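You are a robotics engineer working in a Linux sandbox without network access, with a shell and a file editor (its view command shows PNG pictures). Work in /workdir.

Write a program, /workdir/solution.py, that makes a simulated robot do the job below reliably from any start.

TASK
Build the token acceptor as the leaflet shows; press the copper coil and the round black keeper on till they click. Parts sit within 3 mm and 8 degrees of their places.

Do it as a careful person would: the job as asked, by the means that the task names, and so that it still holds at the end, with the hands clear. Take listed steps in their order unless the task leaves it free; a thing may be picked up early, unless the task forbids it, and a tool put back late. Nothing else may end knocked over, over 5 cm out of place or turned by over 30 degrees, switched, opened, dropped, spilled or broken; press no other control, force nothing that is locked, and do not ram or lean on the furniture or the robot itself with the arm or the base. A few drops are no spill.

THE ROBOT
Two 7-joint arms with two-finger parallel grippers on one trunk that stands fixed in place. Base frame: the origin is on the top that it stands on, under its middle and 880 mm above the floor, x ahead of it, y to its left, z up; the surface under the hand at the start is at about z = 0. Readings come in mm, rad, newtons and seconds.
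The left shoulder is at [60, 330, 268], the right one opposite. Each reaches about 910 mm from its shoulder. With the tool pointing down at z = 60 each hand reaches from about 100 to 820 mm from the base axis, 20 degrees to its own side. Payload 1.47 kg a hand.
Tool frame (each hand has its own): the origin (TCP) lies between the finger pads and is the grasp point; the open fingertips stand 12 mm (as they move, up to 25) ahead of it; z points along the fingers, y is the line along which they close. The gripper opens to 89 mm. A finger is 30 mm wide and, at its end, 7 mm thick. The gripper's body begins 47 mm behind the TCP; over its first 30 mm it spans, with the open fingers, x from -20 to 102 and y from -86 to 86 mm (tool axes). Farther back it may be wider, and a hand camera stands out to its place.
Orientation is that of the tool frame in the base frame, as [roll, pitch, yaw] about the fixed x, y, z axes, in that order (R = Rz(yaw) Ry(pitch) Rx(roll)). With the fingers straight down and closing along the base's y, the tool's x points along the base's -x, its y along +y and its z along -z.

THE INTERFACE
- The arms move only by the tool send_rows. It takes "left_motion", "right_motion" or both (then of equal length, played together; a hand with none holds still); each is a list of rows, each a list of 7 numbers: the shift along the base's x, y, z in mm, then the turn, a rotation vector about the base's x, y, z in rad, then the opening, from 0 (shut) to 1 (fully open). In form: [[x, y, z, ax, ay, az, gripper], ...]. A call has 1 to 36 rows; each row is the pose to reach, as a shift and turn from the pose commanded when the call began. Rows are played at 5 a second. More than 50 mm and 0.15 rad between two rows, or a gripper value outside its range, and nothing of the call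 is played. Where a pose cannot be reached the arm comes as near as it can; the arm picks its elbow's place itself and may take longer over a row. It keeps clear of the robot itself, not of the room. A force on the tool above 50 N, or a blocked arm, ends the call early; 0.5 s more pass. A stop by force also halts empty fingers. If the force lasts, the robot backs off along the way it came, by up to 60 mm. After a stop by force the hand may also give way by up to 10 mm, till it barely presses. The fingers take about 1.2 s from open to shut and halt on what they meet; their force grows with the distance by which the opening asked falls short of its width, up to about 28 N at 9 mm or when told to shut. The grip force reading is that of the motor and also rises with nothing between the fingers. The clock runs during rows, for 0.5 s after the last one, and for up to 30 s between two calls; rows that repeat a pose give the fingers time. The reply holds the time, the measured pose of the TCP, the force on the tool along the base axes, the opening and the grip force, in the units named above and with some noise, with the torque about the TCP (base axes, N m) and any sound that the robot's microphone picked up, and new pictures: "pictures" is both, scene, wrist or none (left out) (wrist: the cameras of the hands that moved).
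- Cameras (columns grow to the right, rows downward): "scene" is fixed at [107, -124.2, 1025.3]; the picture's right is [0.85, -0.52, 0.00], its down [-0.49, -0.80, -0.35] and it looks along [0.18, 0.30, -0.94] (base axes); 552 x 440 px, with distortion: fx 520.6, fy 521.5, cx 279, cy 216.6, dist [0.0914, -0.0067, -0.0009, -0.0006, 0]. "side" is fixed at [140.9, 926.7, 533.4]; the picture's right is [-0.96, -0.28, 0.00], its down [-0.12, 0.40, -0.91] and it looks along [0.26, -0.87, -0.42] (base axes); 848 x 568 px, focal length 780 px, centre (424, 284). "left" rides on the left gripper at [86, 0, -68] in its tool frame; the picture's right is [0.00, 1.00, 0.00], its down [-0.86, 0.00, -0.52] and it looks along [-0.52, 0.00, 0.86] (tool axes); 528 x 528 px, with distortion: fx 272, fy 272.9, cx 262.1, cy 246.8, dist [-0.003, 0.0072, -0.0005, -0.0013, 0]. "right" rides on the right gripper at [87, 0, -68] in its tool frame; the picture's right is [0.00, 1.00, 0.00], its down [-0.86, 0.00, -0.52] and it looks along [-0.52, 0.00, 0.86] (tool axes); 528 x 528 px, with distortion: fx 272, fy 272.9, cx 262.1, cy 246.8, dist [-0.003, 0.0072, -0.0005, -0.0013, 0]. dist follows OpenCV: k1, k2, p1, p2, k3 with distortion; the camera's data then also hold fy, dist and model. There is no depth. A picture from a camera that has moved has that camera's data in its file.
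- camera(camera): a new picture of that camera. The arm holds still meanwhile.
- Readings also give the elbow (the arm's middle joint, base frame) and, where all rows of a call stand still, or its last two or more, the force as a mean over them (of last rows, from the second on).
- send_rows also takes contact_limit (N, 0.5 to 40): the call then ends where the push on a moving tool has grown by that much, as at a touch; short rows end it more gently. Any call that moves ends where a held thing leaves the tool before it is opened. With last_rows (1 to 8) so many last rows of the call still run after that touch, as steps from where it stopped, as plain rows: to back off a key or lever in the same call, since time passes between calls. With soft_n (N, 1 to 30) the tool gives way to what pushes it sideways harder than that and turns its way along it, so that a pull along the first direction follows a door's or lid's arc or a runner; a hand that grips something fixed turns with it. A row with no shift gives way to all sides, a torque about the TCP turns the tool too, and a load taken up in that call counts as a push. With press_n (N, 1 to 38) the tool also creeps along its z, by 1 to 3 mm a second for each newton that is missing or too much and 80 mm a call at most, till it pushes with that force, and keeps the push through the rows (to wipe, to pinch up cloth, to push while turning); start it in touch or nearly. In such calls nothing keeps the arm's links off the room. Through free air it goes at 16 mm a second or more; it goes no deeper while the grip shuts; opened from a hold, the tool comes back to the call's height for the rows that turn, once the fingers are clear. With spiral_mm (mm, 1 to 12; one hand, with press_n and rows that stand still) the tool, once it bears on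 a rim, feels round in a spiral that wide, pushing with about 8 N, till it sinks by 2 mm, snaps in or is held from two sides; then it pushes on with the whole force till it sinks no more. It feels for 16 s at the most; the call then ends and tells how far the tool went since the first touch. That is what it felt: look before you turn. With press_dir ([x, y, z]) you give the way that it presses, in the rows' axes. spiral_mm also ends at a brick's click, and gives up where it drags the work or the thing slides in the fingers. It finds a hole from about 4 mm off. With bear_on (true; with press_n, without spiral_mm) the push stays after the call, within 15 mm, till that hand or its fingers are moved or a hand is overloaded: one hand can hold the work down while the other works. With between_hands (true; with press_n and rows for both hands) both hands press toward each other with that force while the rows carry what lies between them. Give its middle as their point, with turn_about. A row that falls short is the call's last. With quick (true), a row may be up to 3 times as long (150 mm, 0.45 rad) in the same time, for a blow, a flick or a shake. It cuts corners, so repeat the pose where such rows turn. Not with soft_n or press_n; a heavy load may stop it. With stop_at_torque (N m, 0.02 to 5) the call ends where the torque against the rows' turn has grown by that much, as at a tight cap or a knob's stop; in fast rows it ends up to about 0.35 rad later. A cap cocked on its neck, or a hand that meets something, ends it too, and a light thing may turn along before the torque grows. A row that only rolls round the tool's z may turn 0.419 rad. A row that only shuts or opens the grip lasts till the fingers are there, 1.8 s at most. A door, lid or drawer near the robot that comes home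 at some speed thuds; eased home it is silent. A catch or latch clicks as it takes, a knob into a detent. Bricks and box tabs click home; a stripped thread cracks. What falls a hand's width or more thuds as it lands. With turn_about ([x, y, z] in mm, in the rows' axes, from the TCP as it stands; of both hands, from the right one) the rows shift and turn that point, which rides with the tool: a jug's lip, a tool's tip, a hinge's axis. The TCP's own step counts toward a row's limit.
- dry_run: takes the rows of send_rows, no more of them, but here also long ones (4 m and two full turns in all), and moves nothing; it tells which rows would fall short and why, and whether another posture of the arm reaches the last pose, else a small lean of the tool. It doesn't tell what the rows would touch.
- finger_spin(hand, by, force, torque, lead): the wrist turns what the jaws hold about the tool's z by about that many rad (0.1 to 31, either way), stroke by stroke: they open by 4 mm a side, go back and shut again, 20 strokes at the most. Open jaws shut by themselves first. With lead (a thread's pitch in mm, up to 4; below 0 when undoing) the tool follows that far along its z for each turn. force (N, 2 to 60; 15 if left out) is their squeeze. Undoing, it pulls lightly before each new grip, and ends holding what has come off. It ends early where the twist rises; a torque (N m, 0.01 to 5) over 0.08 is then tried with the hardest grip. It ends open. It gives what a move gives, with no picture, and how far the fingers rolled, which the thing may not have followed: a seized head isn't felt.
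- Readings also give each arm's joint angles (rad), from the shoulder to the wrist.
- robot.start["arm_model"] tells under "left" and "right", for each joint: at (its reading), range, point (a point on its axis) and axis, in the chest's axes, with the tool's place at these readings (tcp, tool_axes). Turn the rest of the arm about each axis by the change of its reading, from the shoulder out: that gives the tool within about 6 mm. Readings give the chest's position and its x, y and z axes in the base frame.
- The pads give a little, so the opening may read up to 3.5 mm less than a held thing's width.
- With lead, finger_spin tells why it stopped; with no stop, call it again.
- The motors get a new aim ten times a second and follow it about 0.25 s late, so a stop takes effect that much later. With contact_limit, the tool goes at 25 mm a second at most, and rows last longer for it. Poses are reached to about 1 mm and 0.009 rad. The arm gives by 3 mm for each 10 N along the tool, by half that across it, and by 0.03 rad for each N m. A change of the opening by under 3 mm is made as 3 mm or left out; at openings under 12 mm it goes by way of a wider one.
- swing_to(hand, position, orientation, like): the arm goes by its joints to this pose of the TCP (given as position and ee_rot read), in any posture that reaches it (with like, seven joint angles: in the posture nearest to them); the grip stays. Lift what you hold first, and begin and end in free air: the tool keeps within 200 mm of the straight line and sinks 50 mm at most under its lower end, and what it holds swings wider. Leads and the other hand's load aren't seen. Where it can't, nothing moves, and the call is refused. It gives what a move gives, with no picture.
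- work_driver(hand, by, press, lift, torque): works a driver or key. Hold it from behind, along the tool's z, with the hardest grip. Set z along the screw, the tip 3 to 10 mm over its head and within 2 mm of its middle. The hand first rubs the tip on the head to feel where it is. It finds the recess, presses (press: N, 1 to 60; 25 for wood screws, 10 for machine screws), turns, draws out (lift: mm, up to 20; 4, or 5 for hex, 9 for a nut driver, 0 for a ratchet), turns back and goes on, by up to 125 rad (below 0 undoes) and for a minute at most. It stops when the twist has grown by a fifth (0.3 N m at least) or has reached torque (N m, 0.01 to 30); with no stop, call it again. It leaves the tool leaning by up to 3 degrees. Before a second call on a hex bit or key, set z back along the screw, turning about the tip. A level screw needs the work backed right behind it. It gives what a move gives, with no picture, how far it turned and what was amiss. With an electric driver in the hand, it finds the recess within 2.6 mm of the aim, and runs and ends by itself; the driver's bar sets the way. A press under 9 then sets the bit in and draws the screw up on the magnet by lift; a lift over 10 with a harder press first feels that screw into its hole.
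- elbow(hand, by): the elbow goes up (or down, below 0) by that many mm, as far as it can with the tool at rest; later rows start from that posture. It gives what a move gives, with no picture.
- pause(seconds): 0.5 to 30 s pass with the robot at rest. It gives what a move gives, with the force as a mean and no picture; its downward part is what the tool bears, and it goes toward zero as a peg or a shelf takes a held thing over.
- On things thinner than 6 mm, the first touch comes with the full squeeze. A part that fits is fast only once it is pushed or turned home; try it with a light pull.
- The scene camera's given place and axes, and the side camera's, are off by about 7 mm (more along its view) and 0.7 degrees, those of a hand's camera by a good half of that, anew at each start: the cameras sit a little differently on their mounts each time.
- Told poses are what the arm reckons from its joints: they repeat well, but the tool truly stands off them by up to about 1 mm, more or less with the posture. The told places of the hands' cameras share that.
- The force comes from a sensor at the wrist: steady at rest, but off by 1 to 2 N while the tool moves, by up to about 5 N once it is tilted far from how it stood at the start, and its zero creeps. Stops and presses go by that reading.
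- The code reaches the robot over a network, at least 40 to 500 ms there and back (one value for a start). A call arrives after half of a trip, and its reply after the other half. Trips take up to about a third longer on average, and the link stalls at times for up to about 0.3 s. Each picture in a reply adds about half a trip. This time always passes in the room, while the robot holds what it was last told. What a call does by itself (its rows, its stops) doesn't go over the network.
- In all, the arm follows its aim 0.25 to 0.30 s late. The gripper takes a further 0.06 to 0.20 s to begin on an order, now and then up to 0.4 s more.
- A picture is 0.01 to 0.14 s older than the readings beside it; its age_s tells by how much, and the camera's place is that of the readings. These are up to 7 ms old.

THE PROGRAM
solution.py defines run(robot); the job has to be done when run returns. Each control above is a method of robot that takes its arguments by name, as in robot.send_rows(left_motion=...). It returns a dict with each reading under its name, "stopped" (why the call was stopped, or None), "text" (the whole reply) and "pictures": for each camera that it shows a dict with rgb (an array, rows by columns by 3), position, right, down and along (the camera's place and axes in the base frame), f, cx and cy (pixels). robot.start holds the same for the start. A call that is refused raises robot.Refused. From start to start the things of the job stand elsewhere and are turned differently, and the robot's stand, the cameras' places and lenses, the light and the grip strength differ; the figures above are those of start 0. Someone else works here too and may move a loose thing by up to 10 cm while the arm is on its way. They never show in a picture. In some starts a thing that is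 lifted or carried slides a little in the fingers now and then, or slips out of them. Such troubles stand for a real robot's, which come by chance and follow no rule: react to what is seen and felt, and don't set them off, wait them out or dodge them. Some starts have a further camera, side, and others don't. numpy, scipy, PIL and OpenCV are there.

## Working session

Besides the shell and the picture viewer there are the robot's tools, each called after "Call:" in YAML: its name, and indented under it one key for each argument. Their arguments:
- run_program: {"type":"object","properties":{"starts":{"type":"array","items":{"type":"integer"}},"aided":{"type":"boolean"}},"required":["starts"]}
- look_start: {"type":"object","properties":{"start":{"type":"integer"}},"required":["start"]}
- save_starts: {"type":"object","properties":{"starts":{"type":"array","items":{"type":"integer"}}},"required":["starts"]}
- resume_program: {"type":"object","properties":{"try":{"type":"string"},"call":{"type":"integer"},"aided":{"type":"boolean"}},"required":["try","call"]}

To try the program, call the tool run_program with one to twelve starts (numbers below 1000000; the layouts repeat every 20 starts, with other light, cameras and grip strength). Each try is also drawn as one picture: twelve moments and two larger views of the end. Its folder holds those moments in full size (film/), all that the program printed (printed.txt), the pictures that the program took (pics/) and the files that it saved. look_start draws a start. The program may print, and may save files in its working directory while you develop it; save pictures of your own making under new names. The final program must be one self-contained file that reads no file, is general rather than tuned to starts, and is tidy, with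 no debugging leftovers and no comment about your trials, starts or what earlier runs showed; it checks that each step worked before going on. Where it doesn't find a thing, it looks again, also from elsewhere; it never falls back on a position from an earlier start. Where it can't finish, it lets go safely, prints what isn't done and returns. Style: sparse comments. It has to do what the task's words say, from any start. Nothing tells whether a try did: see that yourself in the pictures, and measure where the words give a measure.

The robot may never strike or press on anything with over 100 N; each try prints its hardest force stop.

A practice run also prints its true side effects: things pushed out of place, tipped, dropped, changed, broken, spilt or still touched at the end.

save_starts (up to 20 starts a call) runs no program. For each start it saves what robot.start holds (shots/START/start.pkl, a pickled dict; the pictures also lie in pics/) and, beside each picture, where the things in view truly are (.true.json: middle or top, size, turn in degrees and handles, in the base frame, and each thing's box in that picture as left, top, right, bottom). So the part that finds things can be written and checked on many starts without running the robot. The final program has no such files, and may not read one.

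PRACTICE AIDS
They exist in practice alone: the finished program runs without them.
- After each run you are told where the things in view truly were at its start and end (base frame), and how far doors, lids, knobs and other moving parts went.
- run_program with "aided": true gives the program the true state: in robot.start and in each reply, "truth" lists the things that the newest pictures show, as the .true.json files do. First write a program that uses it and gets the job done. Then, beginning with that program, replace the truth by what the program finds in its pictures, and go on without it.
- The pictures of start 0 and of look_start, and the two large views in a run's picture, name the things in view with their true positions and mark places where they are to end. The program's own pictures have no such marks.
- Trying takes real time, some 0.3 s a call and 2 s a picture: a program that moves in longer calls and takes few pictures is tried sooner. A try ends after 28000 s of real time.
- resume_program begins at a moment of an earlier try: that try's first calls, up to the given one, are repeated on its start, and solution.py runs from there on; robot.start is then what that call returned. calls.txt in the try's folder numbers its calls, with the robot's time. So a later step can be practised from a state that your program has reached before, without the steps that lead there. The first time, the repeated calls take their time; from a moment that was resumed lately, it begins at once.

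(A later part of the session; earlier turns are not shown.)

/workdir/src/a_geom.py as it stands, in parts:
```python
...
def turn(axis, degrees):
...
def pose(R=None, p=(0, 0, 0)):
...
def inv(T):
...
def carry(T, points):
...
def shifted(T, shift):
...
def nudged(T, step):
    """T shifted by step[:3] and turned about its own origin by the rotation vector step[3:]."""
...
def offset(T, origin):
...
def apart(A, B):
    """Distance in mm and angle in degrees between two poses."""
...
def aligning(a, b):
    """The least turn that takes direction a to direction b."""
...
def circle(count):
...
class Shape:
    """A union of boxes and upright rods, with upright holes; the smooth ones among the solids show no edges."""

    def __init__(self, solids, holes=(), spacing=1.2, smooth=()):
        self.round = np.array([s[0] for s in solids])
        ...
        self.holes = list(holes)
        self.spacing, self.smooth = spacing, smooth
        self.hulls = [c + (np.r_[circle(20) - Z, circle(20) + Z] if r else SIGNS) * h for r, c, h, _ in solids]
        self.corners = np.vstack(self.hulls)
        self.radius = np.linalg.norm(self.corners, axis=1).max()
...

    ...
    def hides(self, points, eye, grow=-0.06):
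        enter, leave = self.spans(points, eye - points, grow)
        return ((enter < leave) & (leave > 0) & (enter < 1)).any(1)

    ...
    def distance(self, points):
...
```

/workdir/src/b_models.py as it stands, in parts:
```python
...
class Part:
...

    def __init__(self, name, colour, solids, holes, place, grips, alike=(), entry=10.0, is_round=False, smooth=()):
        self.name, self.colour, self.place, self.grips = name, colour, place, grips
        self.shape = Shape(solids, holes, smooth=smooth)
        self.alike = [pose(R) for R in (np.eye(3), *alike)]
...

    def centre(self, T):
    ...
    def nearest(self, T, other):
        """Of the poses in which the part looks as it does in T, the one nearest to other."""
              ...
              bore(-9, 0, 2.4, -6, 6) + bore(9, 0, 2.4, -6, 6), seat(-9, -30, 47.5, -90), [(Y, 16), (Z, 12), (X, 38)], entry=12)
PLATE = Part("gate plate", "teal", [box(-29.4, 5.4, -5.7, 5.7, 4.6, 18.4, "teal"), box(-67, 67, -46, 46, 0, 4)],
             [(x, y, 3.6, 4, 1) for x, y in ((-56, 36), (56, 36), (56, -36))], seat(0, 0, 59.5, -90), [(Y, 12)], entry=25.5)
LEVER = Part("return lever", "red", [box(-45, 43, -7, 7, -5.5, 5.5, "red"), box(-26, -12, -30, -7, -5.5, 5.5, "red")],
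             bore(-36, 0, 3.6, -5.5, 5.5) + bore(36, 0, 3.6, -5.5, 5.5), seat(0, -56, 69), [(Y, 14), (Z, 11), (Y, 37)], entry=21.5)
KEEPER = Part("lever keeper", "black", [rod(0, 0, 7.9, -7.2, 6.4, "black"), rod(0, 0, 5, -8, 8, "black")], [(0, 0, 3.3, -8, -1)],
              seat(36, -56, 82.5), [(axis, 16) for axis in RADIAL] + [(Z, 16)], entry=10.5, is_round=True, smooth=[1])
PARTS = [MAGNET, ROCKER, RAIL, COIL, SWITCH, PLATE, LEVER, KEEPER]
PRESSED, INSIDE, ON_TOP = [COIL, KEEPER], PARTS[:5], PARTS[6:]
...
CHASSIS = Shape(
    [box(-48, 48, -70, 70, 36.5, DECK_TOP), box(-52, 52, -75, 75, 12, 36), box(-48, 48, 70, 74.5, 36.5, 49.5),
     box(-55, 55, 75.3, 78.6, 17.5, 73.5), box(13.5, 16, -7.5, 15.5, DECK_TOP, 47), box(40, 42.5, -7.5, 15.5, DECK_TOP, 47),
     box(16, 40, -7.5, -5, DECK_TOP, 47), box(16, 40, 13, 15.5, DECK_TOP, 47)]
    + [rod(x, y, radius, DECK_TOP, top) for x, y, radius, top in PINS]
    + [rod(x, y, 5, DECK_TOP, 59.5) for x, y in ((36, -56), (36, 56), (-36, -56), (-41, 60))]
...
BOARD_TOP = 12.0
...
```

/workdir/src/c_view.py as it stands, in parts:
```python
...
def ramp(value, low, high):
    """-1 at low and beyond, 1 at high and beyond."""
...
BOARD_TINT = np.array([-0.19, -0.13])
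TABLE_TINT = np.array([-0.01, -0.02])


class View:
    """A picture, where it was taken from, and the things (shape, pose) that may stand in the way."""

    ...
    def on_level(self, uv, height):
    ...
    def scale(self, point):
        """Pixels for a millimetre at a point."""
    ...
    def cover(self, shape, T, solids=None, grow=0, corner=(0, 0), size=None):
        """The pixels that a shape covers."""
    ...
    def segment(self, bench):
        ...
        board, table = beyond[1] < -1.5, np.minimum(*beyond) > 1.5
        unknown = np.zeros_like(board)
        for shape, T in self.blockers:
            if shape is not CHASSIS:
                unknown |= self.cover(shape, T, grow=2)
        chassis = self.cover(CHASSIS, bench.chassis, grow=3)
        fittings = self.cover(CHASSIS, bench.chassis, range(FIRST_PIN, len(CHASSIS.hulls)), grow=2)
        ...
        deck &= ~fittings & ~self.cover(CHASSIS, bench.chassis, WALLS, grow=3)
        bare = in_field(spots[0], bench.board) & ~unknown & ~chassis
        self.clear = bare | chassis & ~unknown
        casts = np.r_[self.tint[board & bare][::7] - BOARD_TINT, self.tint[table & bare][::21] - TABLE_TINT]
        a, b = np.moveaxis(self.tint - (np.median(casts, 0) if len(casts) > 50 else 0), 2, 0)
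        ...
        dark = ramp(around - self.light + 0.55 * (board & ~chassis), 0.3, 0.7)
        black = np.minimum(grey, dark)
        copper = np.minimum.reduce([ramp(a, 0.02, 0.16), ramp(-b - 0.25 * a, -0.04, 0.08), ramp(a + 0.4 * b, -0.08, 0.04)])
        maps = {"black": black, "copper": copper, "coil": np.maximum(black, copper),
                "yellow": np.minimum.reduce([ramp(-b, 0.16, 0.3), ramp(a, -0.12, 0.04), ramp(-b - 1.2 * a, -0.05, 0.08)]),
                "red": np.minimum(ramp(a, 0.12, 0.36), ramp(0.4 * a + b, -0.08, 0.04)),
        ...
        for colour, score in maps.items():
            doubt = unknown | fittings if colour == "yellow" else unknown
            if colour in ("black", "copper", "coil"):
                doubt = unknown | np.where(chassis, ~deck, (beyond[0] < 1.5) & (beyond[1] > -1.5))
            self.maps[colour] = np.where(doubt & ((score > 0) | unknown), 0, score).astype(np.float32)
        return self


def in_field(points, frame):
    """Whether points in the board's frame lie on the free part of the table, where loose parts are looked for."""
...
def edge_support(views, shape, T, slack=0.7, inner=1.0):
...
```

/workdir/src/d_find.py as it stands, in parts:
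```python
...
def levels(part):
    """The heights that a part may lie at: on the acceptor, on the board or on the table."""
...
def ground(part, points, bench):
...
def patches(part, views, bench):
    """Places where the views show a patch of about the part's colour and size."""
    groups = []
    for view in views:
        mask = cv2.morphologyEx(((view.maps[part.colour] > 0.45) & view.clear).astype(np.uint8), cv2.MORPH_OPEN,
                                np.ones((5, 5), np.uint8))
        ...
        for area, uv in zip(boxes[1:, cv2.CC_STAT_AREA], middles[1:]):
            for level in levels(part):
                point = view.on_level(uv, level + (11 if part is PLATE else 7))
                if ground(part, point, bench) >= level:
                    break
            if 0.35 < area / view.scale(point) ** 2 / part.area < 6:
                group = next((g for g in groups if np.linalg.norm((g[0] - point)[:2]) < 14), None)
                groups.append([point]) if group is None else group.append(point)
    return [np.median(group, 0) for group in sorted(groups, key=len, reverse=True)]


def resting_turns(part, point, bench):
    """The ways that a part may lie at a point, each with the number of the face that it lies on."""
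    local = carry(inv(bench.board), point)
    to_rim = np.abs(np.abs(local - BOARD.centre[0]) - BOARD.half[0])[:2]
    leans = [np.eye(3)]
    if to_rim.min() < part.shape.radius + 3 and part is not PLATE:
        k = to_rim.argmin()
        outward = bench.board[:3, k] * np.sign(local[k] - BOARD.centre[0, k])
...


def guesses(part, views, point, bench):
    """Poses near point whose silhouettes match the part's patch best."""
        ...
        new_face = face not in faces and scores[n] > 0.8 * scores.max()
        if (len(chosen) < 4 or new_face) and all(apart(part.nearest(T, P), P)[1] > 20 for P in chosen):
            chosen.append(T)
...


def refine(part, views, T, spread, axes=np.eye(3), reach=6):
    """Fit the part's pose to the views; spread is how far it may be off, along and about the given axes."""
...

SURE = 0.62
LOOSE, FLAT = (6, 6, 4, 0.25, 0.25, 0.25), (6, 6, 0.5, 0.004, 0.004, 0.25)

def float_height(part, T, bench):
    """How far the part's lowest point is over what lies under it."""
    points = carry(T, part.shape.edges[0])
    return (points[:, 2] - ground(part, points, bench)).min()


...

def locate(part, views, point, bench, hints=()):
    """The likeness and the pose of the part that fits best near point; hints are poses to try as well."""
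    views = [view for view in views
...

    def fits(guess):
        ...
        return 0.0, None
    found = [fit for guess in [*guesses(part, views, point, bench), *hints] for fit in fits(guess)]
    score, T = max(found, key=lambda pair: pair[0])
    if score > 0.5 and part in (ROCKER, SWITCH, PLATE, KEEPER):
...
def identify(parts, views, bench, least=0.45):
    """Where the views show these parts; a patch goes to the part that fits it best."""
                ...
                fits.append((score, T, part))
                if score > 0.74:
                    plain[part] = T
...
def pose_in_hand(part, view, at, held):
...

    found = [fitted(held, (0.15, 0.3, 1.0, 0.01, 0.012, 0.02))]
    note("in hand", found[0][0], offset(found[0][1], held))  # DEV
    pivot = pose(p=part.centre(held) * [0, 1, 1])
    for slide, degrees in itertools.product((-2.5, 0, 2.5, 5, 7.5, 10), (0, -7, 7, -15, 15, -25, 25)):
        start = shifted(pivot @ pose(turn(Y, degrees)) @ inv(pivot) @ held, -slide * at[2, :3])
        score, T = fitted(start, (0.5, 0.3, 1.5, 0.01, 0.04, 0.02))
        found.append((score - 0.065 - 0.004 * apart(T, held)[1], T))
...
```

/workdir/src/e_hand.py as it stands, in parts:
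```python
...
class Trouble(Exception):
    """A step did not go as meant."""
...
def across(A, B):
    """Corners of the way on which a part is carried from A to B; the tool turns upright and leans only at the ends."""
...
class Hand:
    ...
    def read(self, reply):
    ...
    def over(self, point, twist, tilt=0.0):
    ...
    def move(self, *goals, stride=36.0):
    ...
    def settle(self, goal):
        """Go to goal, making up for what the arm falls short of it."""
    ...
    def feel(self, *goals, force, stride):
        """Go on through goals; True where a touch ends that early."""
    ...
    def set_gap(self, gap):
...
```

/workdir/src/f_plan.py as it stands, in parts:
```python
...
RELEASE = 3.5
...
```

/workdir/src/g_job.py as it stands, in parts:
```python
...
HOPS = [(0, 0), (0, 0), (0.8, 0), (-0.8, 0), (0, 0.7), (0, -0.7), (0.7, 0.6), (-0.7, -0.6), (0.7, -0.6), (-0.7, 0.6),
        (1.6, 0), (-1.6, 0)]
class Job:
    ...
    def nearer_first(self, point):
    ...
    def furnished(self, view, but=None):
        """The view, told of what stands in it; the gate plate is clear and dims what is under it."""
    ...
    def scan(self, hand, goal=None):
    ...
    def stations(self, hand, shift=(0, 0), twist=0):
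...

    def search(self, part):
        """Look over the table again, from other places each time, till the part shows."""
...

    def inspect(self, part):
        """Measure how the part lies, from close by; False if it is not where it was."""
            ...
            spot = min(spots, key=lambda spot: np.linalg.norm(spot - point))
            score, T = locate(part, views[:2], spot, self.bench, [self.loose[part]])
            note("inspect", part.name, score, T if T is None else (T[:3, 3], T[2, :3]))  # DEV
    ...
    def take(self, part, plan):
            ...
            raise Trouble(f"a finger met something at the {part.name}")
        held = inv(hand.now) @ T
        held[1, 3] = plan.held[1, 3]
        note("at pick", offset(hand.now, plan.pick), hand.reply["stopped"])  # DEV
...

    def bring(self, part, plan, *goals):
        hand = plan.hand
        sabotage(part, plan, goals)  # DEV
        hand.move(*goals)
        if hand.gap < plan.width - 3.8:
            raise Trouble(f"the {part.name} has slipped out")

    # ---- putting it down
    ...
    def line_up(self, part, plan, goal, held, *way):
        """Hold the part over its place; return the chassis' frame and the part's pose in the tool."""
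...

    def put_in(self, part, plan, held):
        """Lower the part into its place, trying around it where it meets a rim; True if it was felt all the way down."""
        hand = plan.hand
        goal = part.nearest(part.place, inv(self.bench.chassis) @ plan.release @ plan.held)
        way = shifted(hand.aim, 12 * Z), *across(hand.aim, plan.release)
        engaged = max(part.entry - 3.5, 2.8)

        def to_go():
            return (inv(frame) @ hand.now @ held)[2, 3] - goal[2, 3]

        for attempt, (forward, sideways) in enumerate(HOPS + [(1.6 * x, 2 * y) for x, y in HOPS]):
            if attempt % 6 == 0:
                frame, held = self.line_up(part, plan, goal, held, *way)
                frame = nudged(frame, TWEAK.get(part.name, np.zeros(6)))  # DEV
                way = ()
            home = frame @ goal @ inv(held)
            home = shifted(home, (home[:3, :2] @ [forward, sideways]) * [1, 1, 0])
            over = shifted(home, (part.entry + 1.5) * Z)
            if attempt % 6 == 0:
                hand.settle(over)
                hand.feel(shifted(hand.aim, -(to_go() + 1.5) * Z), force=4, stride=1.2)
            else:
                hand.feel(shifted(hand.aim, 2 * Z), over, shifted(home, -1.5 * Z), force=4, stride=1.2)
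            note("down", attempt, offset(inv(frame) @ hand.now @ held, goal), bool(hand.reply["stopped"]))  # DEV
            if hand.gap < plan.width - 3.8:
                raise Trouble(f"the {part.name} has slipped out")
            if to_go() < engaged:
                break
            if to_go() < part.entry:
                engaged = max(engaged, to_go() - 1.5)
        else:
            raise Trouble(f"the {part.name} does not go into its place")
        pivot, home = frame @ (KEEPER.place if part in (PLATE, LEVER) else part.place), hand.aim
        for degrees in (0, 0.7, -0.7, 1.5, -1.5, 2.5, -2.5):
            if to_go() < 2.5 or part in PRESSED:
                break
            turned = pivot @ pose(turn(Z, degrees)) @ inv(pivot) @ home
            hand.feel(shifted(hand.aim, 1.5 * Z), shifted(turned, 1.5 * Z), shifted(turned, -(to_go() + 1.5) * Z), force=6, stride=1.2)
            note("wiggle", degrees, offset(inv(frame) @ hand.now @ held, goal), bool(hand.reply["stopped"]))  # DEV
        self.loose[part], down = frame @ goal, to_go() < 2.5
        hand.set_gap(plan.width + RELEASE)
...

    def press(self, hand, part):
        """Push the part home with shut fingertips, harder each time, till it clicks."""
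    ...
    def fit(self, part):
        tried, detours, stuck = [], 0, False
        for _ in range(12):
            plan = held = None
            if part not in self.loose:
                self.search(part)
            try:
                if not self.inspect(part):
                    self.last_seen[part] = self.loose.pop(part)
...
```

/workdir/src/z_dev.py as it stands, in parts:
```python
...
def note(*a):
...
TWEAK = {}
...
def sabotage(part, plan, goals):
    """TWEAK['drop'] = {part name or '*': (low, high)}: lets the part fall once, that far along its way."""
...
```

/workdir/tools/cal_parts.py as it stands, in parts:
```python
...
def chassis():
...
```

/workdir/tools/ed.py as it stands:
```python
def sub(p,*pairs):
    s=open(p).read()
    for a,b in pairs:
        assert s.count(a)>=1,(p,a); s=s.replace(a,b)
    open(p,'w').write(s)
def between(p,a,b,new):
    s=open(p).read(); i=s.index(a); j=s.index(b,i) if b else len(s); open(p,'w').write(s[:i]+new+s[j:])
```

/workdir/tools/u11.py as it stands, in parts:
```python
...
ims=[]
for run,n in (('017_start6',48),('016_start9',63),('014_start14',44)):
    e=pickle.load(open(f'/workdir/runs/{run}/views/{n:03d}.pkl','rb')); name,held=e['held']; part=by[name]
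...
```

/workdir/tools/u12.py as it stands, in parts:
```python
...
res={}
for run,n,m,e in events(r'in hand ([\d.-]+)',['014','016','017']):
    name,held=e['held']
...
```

```bash
cd /workdir; python - <<'E'
import sys; sys.path.insert(0,'tools')
from ed import *
sub('src/a_geom.py',
 ('''with upright holes; the smooth ones among the solids show no edges."""''','''with upright holes; smooth solids show no edges and clear ones hide nothing."""'''),
 ('spacing=1.2, smooth=()):','spacing=1.2, smooth=(), clear=()):'),
 ('self.spacing, self.smooth = spacing, smooth\n','self.spacing, self.smooth = spacing, smooth\n        self.opaque = ~np.isin(np.arange(len(solids)), clear)\n'),
 ('return ((enter < leave) & (leave > 0) & (enter < 1)).any(1)','return ((enter < leave) & (leave > 0) & (enter < 1) & self.opaque).any(1)'))
sub('src/b_models.py',
 ('is_round=False, smooth=()):','is_round=False, **looks):'),
 ('Shape(solids, holes, smooth=smooth)','Shape(solids, holes, **looks)'),
 ('[(Y, 12)], entry=25.5)','[(Y, 12)],\n             entry=25.5, clear=[1])'))
E
cd tools; export OMP_NUM_THREADS=1 OPENBLAS_NUM_THREADS=1; cat > u13.py <<'E'
from u6 import *
# plate in hand: perturbed priors; errors at the holes
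clear=int(sys.argv[1]); PLATE.shape.opaque[1]=not clear
roll,yaw=map(float,sys.argv[2:4])
def pih(part, view, at, held):
    def fitted(start, spread):
        T = refine(part, [view], at @ start, spread, at[:3, :3], 0)
        return edge_support([view], part.shape, T, 1.1, 0.5), inv(at) @ T
    found = [fitted(held, (0.15, 0.3, 1.0, roll, 0.012, yaw))]
    pivot = pose(p=part.centre(held) * [0, 1, 1])
    for slide, degrees in itertools.product((-2.5, 0, 2.5, 5, 7.5, 10), (0, -4, 4, -8, 8,-15,15)):
        start = shifted(pivot @ pose(turn(Y, degrees)) @ inv(pivot) @ held, -slide * at[2, :3])
        score, T = fitted(start, (0.5, 0.3, 1.5, roll, 0.04, yaw))
        found.append((score - 0.065 - 0.004 * apart(T, held)[1], T))
    return max(found, key=lambda pair: pair[0])
rng=np.random.default_rng(0); errs=[]
H=np.array([[-56,36,0],[56,36,0],[56,-36,0]])
for run,n,m,e in events(r'in hand ([\d.-]+)',['014','016','017']):
    name,held=e['held']
    if name!='gate plate' or (run,n) in (('016_start9',64),('017_start6',49)): continue
    part=by[name]; j=job_of(e); v=j.furnished(view_of(e,2)); at=e['tool']
    axis=held[:3,1]; held=pose(aligning(axis,Y*np.sign(axis[1]))@held[:3,:3],held[:3,3])
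    s,true=pih(part,v,at,held)
    print(run,'%.2f'%s,z_dev.fmt(offset(true,held)),carry(at@true,[0,0,9.5]),e['truth'][name]['centre'],e['truth'][name]['tilt'])
    for k in range(5):
        s=rng.uniform(0,7); a=rng.uniform(-6,6); pivot=pose(p=part.centre(true)*[0,1,1])
        start=shifted(pivot@pose(turn(Y,a))@inv(pivot)@true,s*at[2,:3]); start[1,3]=held[1,3]
        d=carry(at@pih(part,v,at,start)[1],H)-carry(at@true,H); errs.append((np.linalg.norm(d[:,:2],axis=1).max(),np.abs(d[:,2]).max()))
errs=np.array(errs); print(np.sort(errs[:,0])[::-1][:12],np.sort(errs[:,1])[::-1][:12])
E
(python u13.py 0 0.003 0.01 > /tmp/o1; python u13.py 0 0.01 0.02 > /tmp/o3) & python u13.py 1 0.003 0.01 > /tmp/o2;  python u13.py 1 0.01 0.02 > /tmp/o4; wait; cat /tmp/o1 /tmp/o2; tail -qn1 /tmp/o3 /tmp/o4
```

```text
014_start11 0.87 [ 0.   0.3 -0.2][-0.1 -0.3  0.1] [255.97 -79.09 106.57] [256.0, -80.0, 106.0] 0
014_start14 0.87 [-0.1  0.  -1.7][ 0.1 -0.1  0. ] [254.69 -79.96 107.9 ] [255.0, -80.0, 107.0] 0
016_start0 0.89 [-0.1  0.5 -0.1][-0.1 -0.2  0.1] [256.3   69.34 106.87] [256.0, 70.0, 107.0] 0
016_start2 0.87 [-0.1  0.1 -0.2][-0.  -0.3  0.2] [255.71 -79.13 106.21] [255.0, -80.0, 106.0] 0
016_start7 0.87 [ 0.4 -0.3  0.5][ 0.  -0.   0.2] [255.21  19.69 106.33] [255.0, 20.0, 106.0] 0
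016_start9 0.74 [0.5 0.2 4.9][0.  3.8 0.1] [255.39  18.88 101.48] [255.0, 19.0, 101.0] 4
017_start3 0.85 [-0.1  0.4 -0.2][-0.1 -0.2  0.1] [255.26 -80.04 106.45] [255.0, -81.0, 106.0] 0
017_start4 0.90 [ 0.1  0.1 -0. ][ 0.  -0.2  0.2] [255.37 -78.92 106.76] [255.0, -79.0, 106.0] 0
017_start6 0.75 [ 0.6 -0.2  4.1][0.  3.2 0.1] [254.28  19.39 102.63] [254.0, 20.0, 102.0] 3
017_start8 0.87 [ 0.   0.1 -0.4][ 0.   0.1 -0.2] [253.99 -79.65 106.61] [255.0, -80.0, 106.0] 0
[0.36 0.32 0.29 0.27 0.23 0.22 0.21 0.2  0.2  0.2  0.19 0.19] [2.38 1.55 1.44 1.36 1.34 1.17 1.13 1.05 0.39 0.35 0.34 0.34]
014_start11 0.83 [ 0.   0.3 -0.2][-0.1 -0.3  0.1] [255.98 -79.08 106.61] [256.0, -80.0, 106.0] 0
014_start14 0.80 [-0.1  0.  -1.8][ 0.1 -0.1  0. ] [254.68 -79.95 107.93] [255.0, -80.0, 107.0] 0
016_start0 0.81 [-0.1  0.5 -0.2][-0.1 -0.3  0.1] [256.29  69.35 106.94] [256.0, 70.0, 107.0] 0
016_start2 0.82 [-0.1  0.1 -0.2][-0.  -0.4  0.2] [255.71 -79.13 106.24] [255.0, -80.0, 106.0] 0
016_start7 0.86 [ 0.4 -0.3  0.4][ 0.  -0.1  0.2] [255.2   19.71 106.39] [255.0, 20.0, 106.0] 0
016_start9 0.70 [0.5 0.2 4.8][0.  3.7 0.1] [255.38  18.9  101.55] [255.0, 19.0, 101.0] 4
017_start3 0.78 [-0.1  0.4 -0.2][-0.  -0.2  0.1] [255.26 -80.03 106.46] [255.0, -81.0, 106.0] 0
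017_start4 0.89 [ 0.1  0.1 -0. ][-0.  -0.2  0.1] [255.41 -78.92 106.74] [255.0, -79.0, 106.0] 0
017_start6 0.73 [ 0.6 -0.2  4.1][-0.   3.2  0.1] [254.31  19.39 102.64] [254.0, 20.0, 102.0] 3
017_start8 0.86 [-0.1  0.2 -0.3][ 0.1 -0.1 -0.1] [254.05 -79.68 106.57] [255.0, -80.0, 106.0] 0
[0.45 0.21 0.18 0.17 0.17 0.16 0.1  0.09 0.09 0.08 0.08 0.08] [1.99 1.67 1.23 0.85 0.75 0.27 0.19 0.18 0.17 0.16 0.16 0.16]
[0.86 0.84 0.81 0.8  0.65 0.65 0.65 0.65 0.64 0.55 0.45 0.42] [4.05 3.76 3.63 3.63 2.38 2.28 2.23 1.39 1.33 1.11 0.75 0.74]
[0.67 0.46 0.16 0.16 0.15 0.15 0.14 0.11 0.07 0.05 0.05 0.05] [1.53 1.23 1.02 0.28 0.28 0.25 0.19 0.17 0.17 0.16 0.15 0.14]
```

```bash
cd /workdir; python - <<'E'
import sys; sys.path.insert(0,'tools')
from ed import *
sub('src/d_find.py',
 ('(0.15, 0.3, 1.0, 0.01, 0.012, 0.02)','(0.15, 0.3, 1.0, 0.003, 0.012, 0.012)'),
 ('(0.5, 0.3, 1.5, 0.01, 0.04, 0.02)','(0.5, 0.3, 1.5, 0.003, 0.04, 0.012)'),
 ('(0, -7, 7, -15, 15, -25, 25)','(0, -4, 4, -9, 9, -16, 16, -25, 25)'))
sub('src/g_job.py',
 ('''        held = inv(hand.now) @ T
''','''        held = pose(plan.held[:3, :3], (inv(hand.now) @ T)[:3, 3])
'''))
E
grep -B6 -A8 "slipped out" runs/016_start2/log.txt runs/016_start9/log.txt runs/017_start[348]/log.txt | cut -d/ -f2- | cut -c1-200; grep -h -A14 "left the tool\|leaves the tool\|left the" runs/01[67]*/texts.txt | grep -i "stopped\|heard" | head
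```

```text
016_start9/log.txt-43 91s p15 checkpoint
016_start9/log.txt-50 105s p17 inspect weighing rocker 0.97 ([344.14 105.58  19.7 ] [-0. -0.  1.])
016_start9/log.txt-51 105s p17 plan weighing rocker False 4.85 left 15 30.00 -30.10 0.05 87.13 0.00 [-17.    -0.66  20.48]
016_start9/log.txt-53 112s p18 pregrasp 1.00 [-0.1 -0.2 -0. ][-0.  -0.   0.3]
016_start9/log.txt-54 117s p18 at pick [0.  0.4 0.1][0.1 0.  0.1] None
016_start9/log.txt-55 118s p18 grip 11.90 15
016_start9/log.txt:57 126s p18 TROUBLE the weighing rocker has slipped out
016_start9/log.txt-68 150s p20 inspect weighing rocker 0.99 ([344.69 106.79  19.31] [-0.  0.  1.])
016_start9/log.txt-69 150s p20 plan weighing rocker False 3.87 left 15 30.00 -19.59 0.01 88.31 0.00 [-10.    -0.66  21.48]
016_start9/log.txt-71 158s p21 pregrasp 1.00 [-0.1  0.1 -0. ][ 0.  -0.   0.3]
016_start9/log.txt-72 162s p21 at pick [0.2 0.  0.3][-0.1 -0.1  0.1] None
016_start9/log.txt-73 164s p21 grip 14.80 15
016_start9/log.txt-76 173s p21 put down [0.3 0.  0.6][-0. -0.  0.] None
016_start9/log.txt-82 185s p23 inspect weighing rocker 0.97 ([350.63 153.56  19.49] [-0. -0.  1.])
016_start9/log.txt-83 185s p23 plan weighing rocker True 8.19 left 15 30.00 -102.03 0.01 -41.93 0.00 [ 3.    0.73 24.48]
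stopped in row 12 (right hand): the held thing left the tool; the commanded pose is now the measured one
stopped in row 4 (left hand): the held thing left the tool; the commanded pose is now the measured one
```

```bash
cd /workdir; grep -B4 -A7 "left the tool" runs/016_start2/log.txt runs/016_start9/log.txt | cut -d/ -f2- | cut -c1-200; for r in 016_start2 016_start9; do python - <<E
import re
t=open('runs/$r/texts.txt').read()
for blk in t.split('--- ')[1:]:
    if 'left the tool' in blk: print([l for l in blk.splitlines() if re.search('position|stopped|heard|^t:',l)])
E
done; grep -h "slid" runs/01[4567]*/log.txt | cut -c1-150; grep -c "" runs/01[67]*/log.txt
```

```text
016_start2/log.txt-89 198s p25 plan token rail True 16.64 right 12 27.00 -4.06 19.09 20.40 25.64 [16.    0.   21.92]
016_start2/log.txt-92 203s p26 pregrasp 1.04 [-0.4  0.3 -0. ][-0.   0.   0.1]
016_start2/log.txt-93 209s p26 at pick [ 0.8  0.6 -0.1][ 0.   0.1 -0.2] None
016_start2/log.txt-94 211s p26 grip 12.00 12
016_start2/log.txt:95 214s p26 TROUBLE the right arm did not get there (stopped in row 12 (right hand): the held thing left the tool; the commanded pose is now the measured one)
016_start2/log.txt-102 229s p28 inspect token rail gone
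016_start2/log.txt-109 236s p31 search token rail right [ 121.92 -143.2     6.08]
016_start2/log.txt-114 253s p33 inspect token rail 0.97 ([ 121.83 -143.67    5.78] [0. 1. 0.])
016_start2/log.txt-115 253s p33 unreachable 17.62 right
016_start2/log.txt-116 253s p33 plan token rail False 18.22 right 62 77.00 111.28 0.07 67.06 59.00 [-8.   -0.   16.86]
016_start2/log.txt-119 263s p34 pregrasp 1.01 [ 0.5  0.2 -0. ][ 0.  -0.1 -0.2]
016_start2/log.txt-120 268s p34 at pick [-0.4  0.1  0.2][-0.  -0.2 -0.2] None
--
016_start9/log.txt-122 259s p33 plan lockout coil False 14.59 left 22 31.00 -22.06 20.00 -67.83 59.00 [-4.   -0.   23.46]
016_start9/log.txt-124 265s p34 pregrasp 0.95 [-0.   0.1  0. ][0.  0.  0.2]
016_start9/log.txt-125 269s p34 at pick [-0.6  0.1 -0.2][ 0.1 -0.1 -0.2] None
016_start9/log.txt-126 271s p34 grip 20.90 22
016_start9/log.txt:127 272s p34 TROUBLE the left arm did not get there (stopped in row 4 (left hand): the held thing left the tool; the commanded pose is now the measured one)
016_start9/log.txt-135 287s p36 inspect lockout coil gone
016_start9/log.txt-142 293s p39 search lockout coil left [421.07 252.32  11.01]
016_start9/log.txt-147 306s p41 inspect lockout coil 0.88 ([421.74 251.92  11.7 ] [-0.  1. -0.])
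016_start9/log.txt-148 306s p41 plan lockout coil False 6.43 left 22 37.00 -80.94 24.00 -67.44 52.00 [-4.    0.   22.96]
016_start9/log.txt-150 312s p42 pregrasp 0.88 [-0.5 -0.8 -0. ][ 0.  -0.   0.1]
016_start9/log.txt-151 317s p42 at pick [ 0.3 -0.5 -0.2][-0.   0.1 -0. ] None
016_start9/log.txt-152 318s p42 grip 20.50 22
['t: 214.1', 'left_position: [279.7, 480.1, 175.2]', 'right_position: [188.0, -139.8, 134.7]', 'chest position: [0.1, 0.1, 268.1]', 'heard: thud', 'stopped in row 12 (right hand): the held thing left the tool; the commanded pose is now the measured one']
['t: 272.2', 'left_position: [415.7, 237.6, 103.8]', 'right_position: [280.0, -480.1, 175.5]', 'chest position: [0.1, -0.1, 268.0]', 'stopped in row 4 (left hand): the held thing left the tool; the commanded pose is now the measured one']
97 251s p29 slid? 0.61 [ 0.  -0.1 -0.1][ 0.  -1.3  0. ]
253 548s p68 slid? 0.54 [ 0.  -0.1 -0.9][0.  0.1 0. ]
227 471s p63 slid? 0.61 [-0.   0.8  6.5][-0.7  3.7 -0.1]
229 475s p64 slid? 0.59 [ 0.6 -0.2 -0.4][ 0.1  1.  -0.2]
249 521s p69 slid? 0.76 [-0.8  0.1  1.8][ 0.3  4.5 -0. ]
runs/016_start0/log.txt:142
runs/016_start2/log.txt:135
runs/016_start7/log.txt:129
runs/016_start9/log.txt:156
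runs/017_start1/log.txt:121
runs/017_start3/log.txt:117
runs/017_start4/log.txt:115
runs/017_start5/log.txt:194
runs/017_start6/log.txt:197
runs/017_start8/log.txt:125
```

```bash
cd /workdir; python - <<'E'
import glob,re,collections
S=collections.defaultdict(list)
for d in sorted(glob.glob('runs/01[4-7]*')):
    part=None; seq=[]
    for l in open(d+'/log.txt'):
        m=re.search(r'plan (\w+ \w+)',l)
        if m: part=m.group(1); seq=[]; S[part].append(seq)
        m=re.search(r'(down|wiggle) ([\d.-]+) \[\s*([\d.-]+)\s+([\d.-]+)\s+([\d.-]+)\s*\]',l)
        if m and 'put down' not in l: seq.append(m.group(1)[0]+m.group(5))
for p,v in S.items(): print(p,' | '.join(' '.join(s) for s in v if s))
E
```

```text
slug magnet d0.4 | d4.2 d4.4 d5.5 d-0.5 | d5.6 d-0.5 | d0.8 | d-0.6 | d-1. | d1. | d-1.1 | d4.9 d-0. | d0.6 | d-0.7 | d4. d3.5 d5. d-0.8
weighing rocker d-0.9 | d0.2 | d0.6 | d-0.7 | d11.6 d0.1 | d0.1 | d-0.1 | d-0.8 | d-0.4 | d-0. | d0.7 | d11. d10.5 d12. d-0.7
token rail d-0.3 | d-0.7 | d-0.5 | d-0.7 | d-0.2 | d0.3 | d0.1 | d0.2 | d-0.6 | d0.1 | d8.3 d10.5 d10.4 d-0.6
lockout coil d0.3 | d1.4 | d0.6 | d0.8 | d1.2 | d1.3 | d1.1 | d9.8 d10.1 d11.2 d0.6 | d0.6 | d1.2 | d0.8
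credit switch d0. | d9.8 d0.4 | d10.3 d10.2 d10.2 d8.8 d10.4 d10.4 d10.1 d8.4 w8.4 w8.4 w8.5 w8.7 w8.7 w8.2 w8.5 | d9.7 d0.3 | d-0.9 | d-0.1 | d9.2 d8.8 d10.7 d5.4 w-0.6 | d-0.2 | d-0.6 | d9.7 d0.3
gate plate d0.4 | d0.7 | d0.1 | d0.2 | d1.4 | d-0.7 | d0.2 | d0. | d17.4 w18.1 w11.9 w13.3 w14.4 w18.1 w19.3 w15.7 | d2.2
return lever d-0.6 | d0.7 | d-0.2 | d-0.3 | d1.9 | d0.2 | d-0.2 | d-0.5 | d-0.3
lever keeper d1.5 | d2.2 | d1.3 | d1.9 | d1.9 | d1.4 | d0.9 | d1.2 | d1.6
```

```bash
cd /workdir; python - <<'E'
import sys; sys.path.insert(0,'tools')
from ed import *
sub('src/c_view.py',
 ('''        unknown = np.zeros_like(board)
        for shape, T in self.blockers:
            if shape is not CHASSIS:
                unknown |= self.cover(shape, T, grow=2)
''','''        covers = {shape: self.cover(shape, T, grow=2) for shape, T in self.blockers if shape is not CHASSIS}
        hand, covered = covers[self.blockers[0][0]], np.any(list(covers.values()), 0)
'''),
 ('''        bare = in_field(spots[0], bench.board) & ~unknown & ~chassis
        self.clear = bare | chassis & ~unknown
''','''        bare = in_field(spots[0], bench.board) & ~covered & ~chassis
        self.clear = bare | chassis & ~hand
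'''),
 ('''        black = np.minimum(grey, dark)
        copper = np.minimum.reduce([ramp(a, 0.02, 0.16), ramp(-b - 0.25 * a, -0.04, 0.08), ramp(a + 0.4 * b, -0.08, 0.04)])
        maps = {"black": black, "copper": copper, "coil": np.maximum(black, copper),
''','''        maps = {"black": np.minimum(grey, dark),
                "copper": np.minimum.reduce([ramp(a, 0.02, 0.16), ramp(-b - 0.25 * a, -0.04, 0.08), ramp(a + 0.4 * b, -0.08, 0.04)]),
'''),
 ('''            doubt = unknown | fittings if colour == "yellow" else unknown
            if colour in ("black", "copper", "coil"):
                doubt = unknown | np.where(chassis, ~deck, (beyond[0] < 1.5) & (beyond[1] > -1.5))
            self.maps[colour] = np.where(doubt & ((score > 0) | unknown), 0, score).astype(np.float32)
''','''            kin = WARM if colour in WARM else {colour}
            doubt = np.any([hand] + [cover for shape, cover in covers.items() if kin & set(shape.colour)], 0)
            if colour == "yellow":
                doubt |= fittings
            if colour in ("black", "copper"):
                doubt |= np.where(chassis, ~deck, (beyond[0] < 1.5) & (beyond[1] > -1.5))
            self.maps[colour] = np.where(np.where(score > 0, doubt, covered), 0, score).astype(np.float32)
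        self.maps["coil"] = np.maximum(self.maps["black"], self.maps["copper"])
'''),
 ('TABLE_TINT = np.array([-0.01, -0.02])\n','TABLE_TINT = np.array([-0.01, -0.02])\nWARM = {"copper", "yellow", "red"}\n'),
 ('"""A picture, where it was taken from, and the things (shape, pose) that may stand in the way."""','"""A picture, where it was taken from, and the things (shape, pose) that may stand in the way, the hand first."""'))
sub('src/d_find.py',
 ('''            for level in levels(part):
                point = view.on_level(uv, level + (11 if part is PLATE else 7))
                if ground(part, point, bench) >= level:
                    break
            if 0.35 < area / view.scale(point) ** 2 / part.area < 6:
                group = next((g for g in groups if np.linalg.norm((g[0] - point)[:2]) < 14), None)
                groups.append([point]) if group is None else group.append(point)
''','''            level = next(z for z in levels(part) if ground(part, view.on_level(uv, z + rise), bench) >= z)
            for perch in (0, 12, 24) if level > BOARD_TOP else (0,):
                point = view.on_level(uv, level + rise + perch)
                if 0.35 < area / view.scale(point) ** 2 / part.area < 6:
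                    group = next((g for g in groups if np.linalg.norm((g[0] - point) * [1, 1, perch / 6]) < 14), None)
                    groups.append([point]) if group is None else group.append(point)
'''),
 ('''    groups = []
    for view in views:
''','''    groups, rise = [], 11 if part is PLATE else 7
    for view in views:
'''),
 ('''def resting_turns(part, point, bench):
    """The ways that a part may lie at a point, each with the number of the face that it lies on."""
''','''def resting_turns(part, point, bench, anyhow):
    """The ways that a part may lie at a point, each with the number of the face that it lies on; anyhow, it leans any way."""
'''),
 ('''    if to_rim.min() < part.shape.radius + 3 and part is not PLATE:
''','''    if anyhow:
        leans = [turn(axis, degrees) for count, degrees in ((5, 19), (8, 38)) for axis in circle(count)]
    elif to_rim.min() < part.shape.radius + 3 and part is not PLATE:
'''),
 ('def guesses(part, views, point, bench):','def guesses(part, views, point, bench, anyhow):'),
 ('resting_turns(part, point, bench)\n','resting_turns(part, point, bench, anyhow)\n'),
 ('(len(chosen) < 4 or new_face)','(len(chosen) < (8 if anyhow else 4) or new_face)'),
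 ('''    """How far the part's lowest point is over what lies under it."""
    points = carry(T, part.shape.edges[0])
    return (points[:, 2] - ground(part, points, bench)).min()
''','''    """How far the part's lowest point is over what lies under it; on the chassis it may perch on anything."""
    points = carry(T, part.shape.edges[0])
    height = (points[:, 2] - ground(part, points, bench)).min()
    return min(height, 0) if CHASSIS.distance(carry(inv(bench.chassis), points[::4])).min() < 20 and height < 35 else height
'''),
 ('''def locate(part, views, point, bench, hints=()):
    """The likeness and the pose of the part that fits best near point; hints are poses to try as well."""''',
  '''def locate(part, views, point, bench, last=None):
    """The likeness and pose that fit best near point; where the part was last seen there in a pose, more are tried."""'''),
 ('''    found = [fit for guess in [*guesses(part, views, point, bench), *hints] for fit in fits(guess)]
''','''    found = [fit for guess in guesses(part, views, point, bench, False) for fit in fits(guess)]
    if last is not None:
        found += fits(last)
        if max(score for score, _ in found) < PLAIN:
            found += [fit for guess in guesses(part, views, point, bench, True) for fit in fits(guess)]
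'''),
 ('SURE = 0.62\n','SURE, PLAIN = 0.62, 0.74\n'),
 ('if score > 0.74:','if score > PLAIN:'))
sub('src/g_job.py',('spot, self.bench, [self.loose[part]])','spot, self.bench, self.loose[part])'))
between('src/g_job.py','    def search(self','    def inspect(self','''    def search(self, part, shift, twist):
        """Look over the table again, with the other hand too unless the part shows plainly."""
        last, views = self.last_seen.get(part, self.bench.chassis)[:3, 3], []
        for hand, least in zip(self.nearer_first(last), (SURE, 0.42)):
            over_chassis = [hand.over(self.bench.chassis[:3, 3] + 160 * Z, twist + side) for side in (40, -40)]
            views += [self.scan(hand, goal) for goal in self.stations(hand, shift, twist) + over_chassis]
            self.loose.update(identify([other for other in PARTS if other not in self.seated], views, self.bench, least))
            note("search", part.name, hand.side, part in self.loose and self.loose[part][:3, 3])  # DEV
            if part in self.loose:
                return True
        return False

''')
between('src/g_job.py','    def put_in(self','    def press(self','''    def put_in(self, part, plan, held):
        """Lower the part into its place, trying around it where it meets a rim; True if it was felt all the way down."""
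        hand = plan.hand
        goal = part.nearest(part.place, inv(self.bench.chassis) @ plan.release @ plan.held)
        way = shifted(hand.aim, 12 * Z), *across(hand.aim, plan.release)
        engaged, on_posts = max(part.entry - 3.5, 2.8), part in (PLATE, LEVER)

        def to_go():
            return (inv(frame) @ hand.now @ held)[2, 3] - goal[2, 3]

        def sink(*goals, force=4):
            hand.feel(*goals, force=force, stride=1.2)
            note("down", attempt, offset(inv(frame) @ hand.now @ held, goal), force, bool(hand.reply["stopped"]))  # DEV
            self.check_grip(part, plan)

        def wiggle():
            pivot, start = frame @ (KEEPER.place if on_posts else part.place), hand.aim
            for degrees in (0, 0.7, -0.7, 1.5, -1.5) + (() if on_posts else (2.5, -2.5)):
                if to_go() > 2.5 and part not in PRESSED:
                    turned = pivot @ pose(turn(Z, degrees)) @ inv(pivot) @ start
                    sink(shifted(hand.aim, 1.5 * Z), shifted(turned, 1.5 * Z), shifted(turned, -(to_go() + 1.5) * Z), force=6)

        for attempt, hop in enumerate(HOPS[:6] if on_posts else HOPS + [(1.6 * x, 2 * y) for x, y in HOPS]):
            afresh = on_posts or attempt % 6 == 0
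            if afresh:
                frame, held = self.line_up(part, plan, goal, held, *way)
                frame = nudged(frame, TWEAK.get(part.name, np.zeros(6)))  # DEV
                way = ()
            home = frame @ goal @ inv(held)
            home = shifted(home, (home[:3, :2] @ hop) * [1, 1, 0])
            if afresh:
                hand.settle(shifted(home, (part.entry + 4) * Z))
                sink(shifted(hand.aim, -(to_go() + 1.5) * Z))
            else:
                sink(shifted(hand.aim, 2 * Z), shifted(home, (part.entry + 1.5) * Z), shifted(home, -1.5 * Z))
            if to_go() < engaged:
                wiggle()
                if to_go() < 2.5 or not on_posts:
                    break
                hand.move(shifted(hand.aim, (part.entry + 4 - to_go()) * Z), stride=4)
            elif to_go() < part.entry:
                engaged = max(engaged, to_go() - 1.5)
        else:
            raise Trouble(f"the {part.name} does not go into its place")
        self.loose[part], down = frame @ goal, to_go() < 2.5
        hand.set_gap(plan.width + RELEASE)
        hand.move(shifted(hand.aim, 45 * Z))
        return down

''')
sub('src/g_job.py',
 ('''    def bring(self, part, plan, *goals):
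        hand = plan.hand
        sabotage(part, plan, goals)  # DEV
        hand.move(*goals)
        if hand.gap < plan.width - 3.8:
            raise Trouble(f"the {part.name} has slipped out")
''','''    def check_grip(self, part, plan):
        if plan.hand.gap < plan.width - 3.8:
            raise Trouble(f"the {part.name} has slipped out")

    def bring(self, part, plan, *goals):
        sabotage(part, plan, goals)  # DEV
        plan.hand.move(*goals)
        self.check_grip(part, plan)
'''),
 ('''        for _ in range(12):
            plan = held = None
            if part not in self.loose:
                self.search(part)
            try:
''','''        outlooks = itertools.cycle((((0, 0), 0), ((-20, 70), 50), ((0, -60), -50)))
        for _ in range(12):
            plan = held = None
            try:
                if part not in self.loose and not self.search(part, *next(outlooks)):
                    continue
'''))
E
grep -n "hand.gap - plan.width" src/g_job.py; grep -h " grip " runs/01[4-7]*/log.txt | awk '{d=$5-$6; printf "%.1f/%d ", d,$6}' | tr ' ' '\n' | sort -n | uniq -c | head -12
```

```text
186:        if not -3.8 < hand.gap - plan.width < 1.5:
      1 -22.0/22
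      1 -3.1/15
      1 -1.5/22
      1 -1.3/22
      1 -1.1/22
      1 -0.9/22
      2 -0.8/22
      1 -0.7/22
      2 -0.5/16
      5 -0.4/16
      2 -0.4/22
      3 -0.3/15
```

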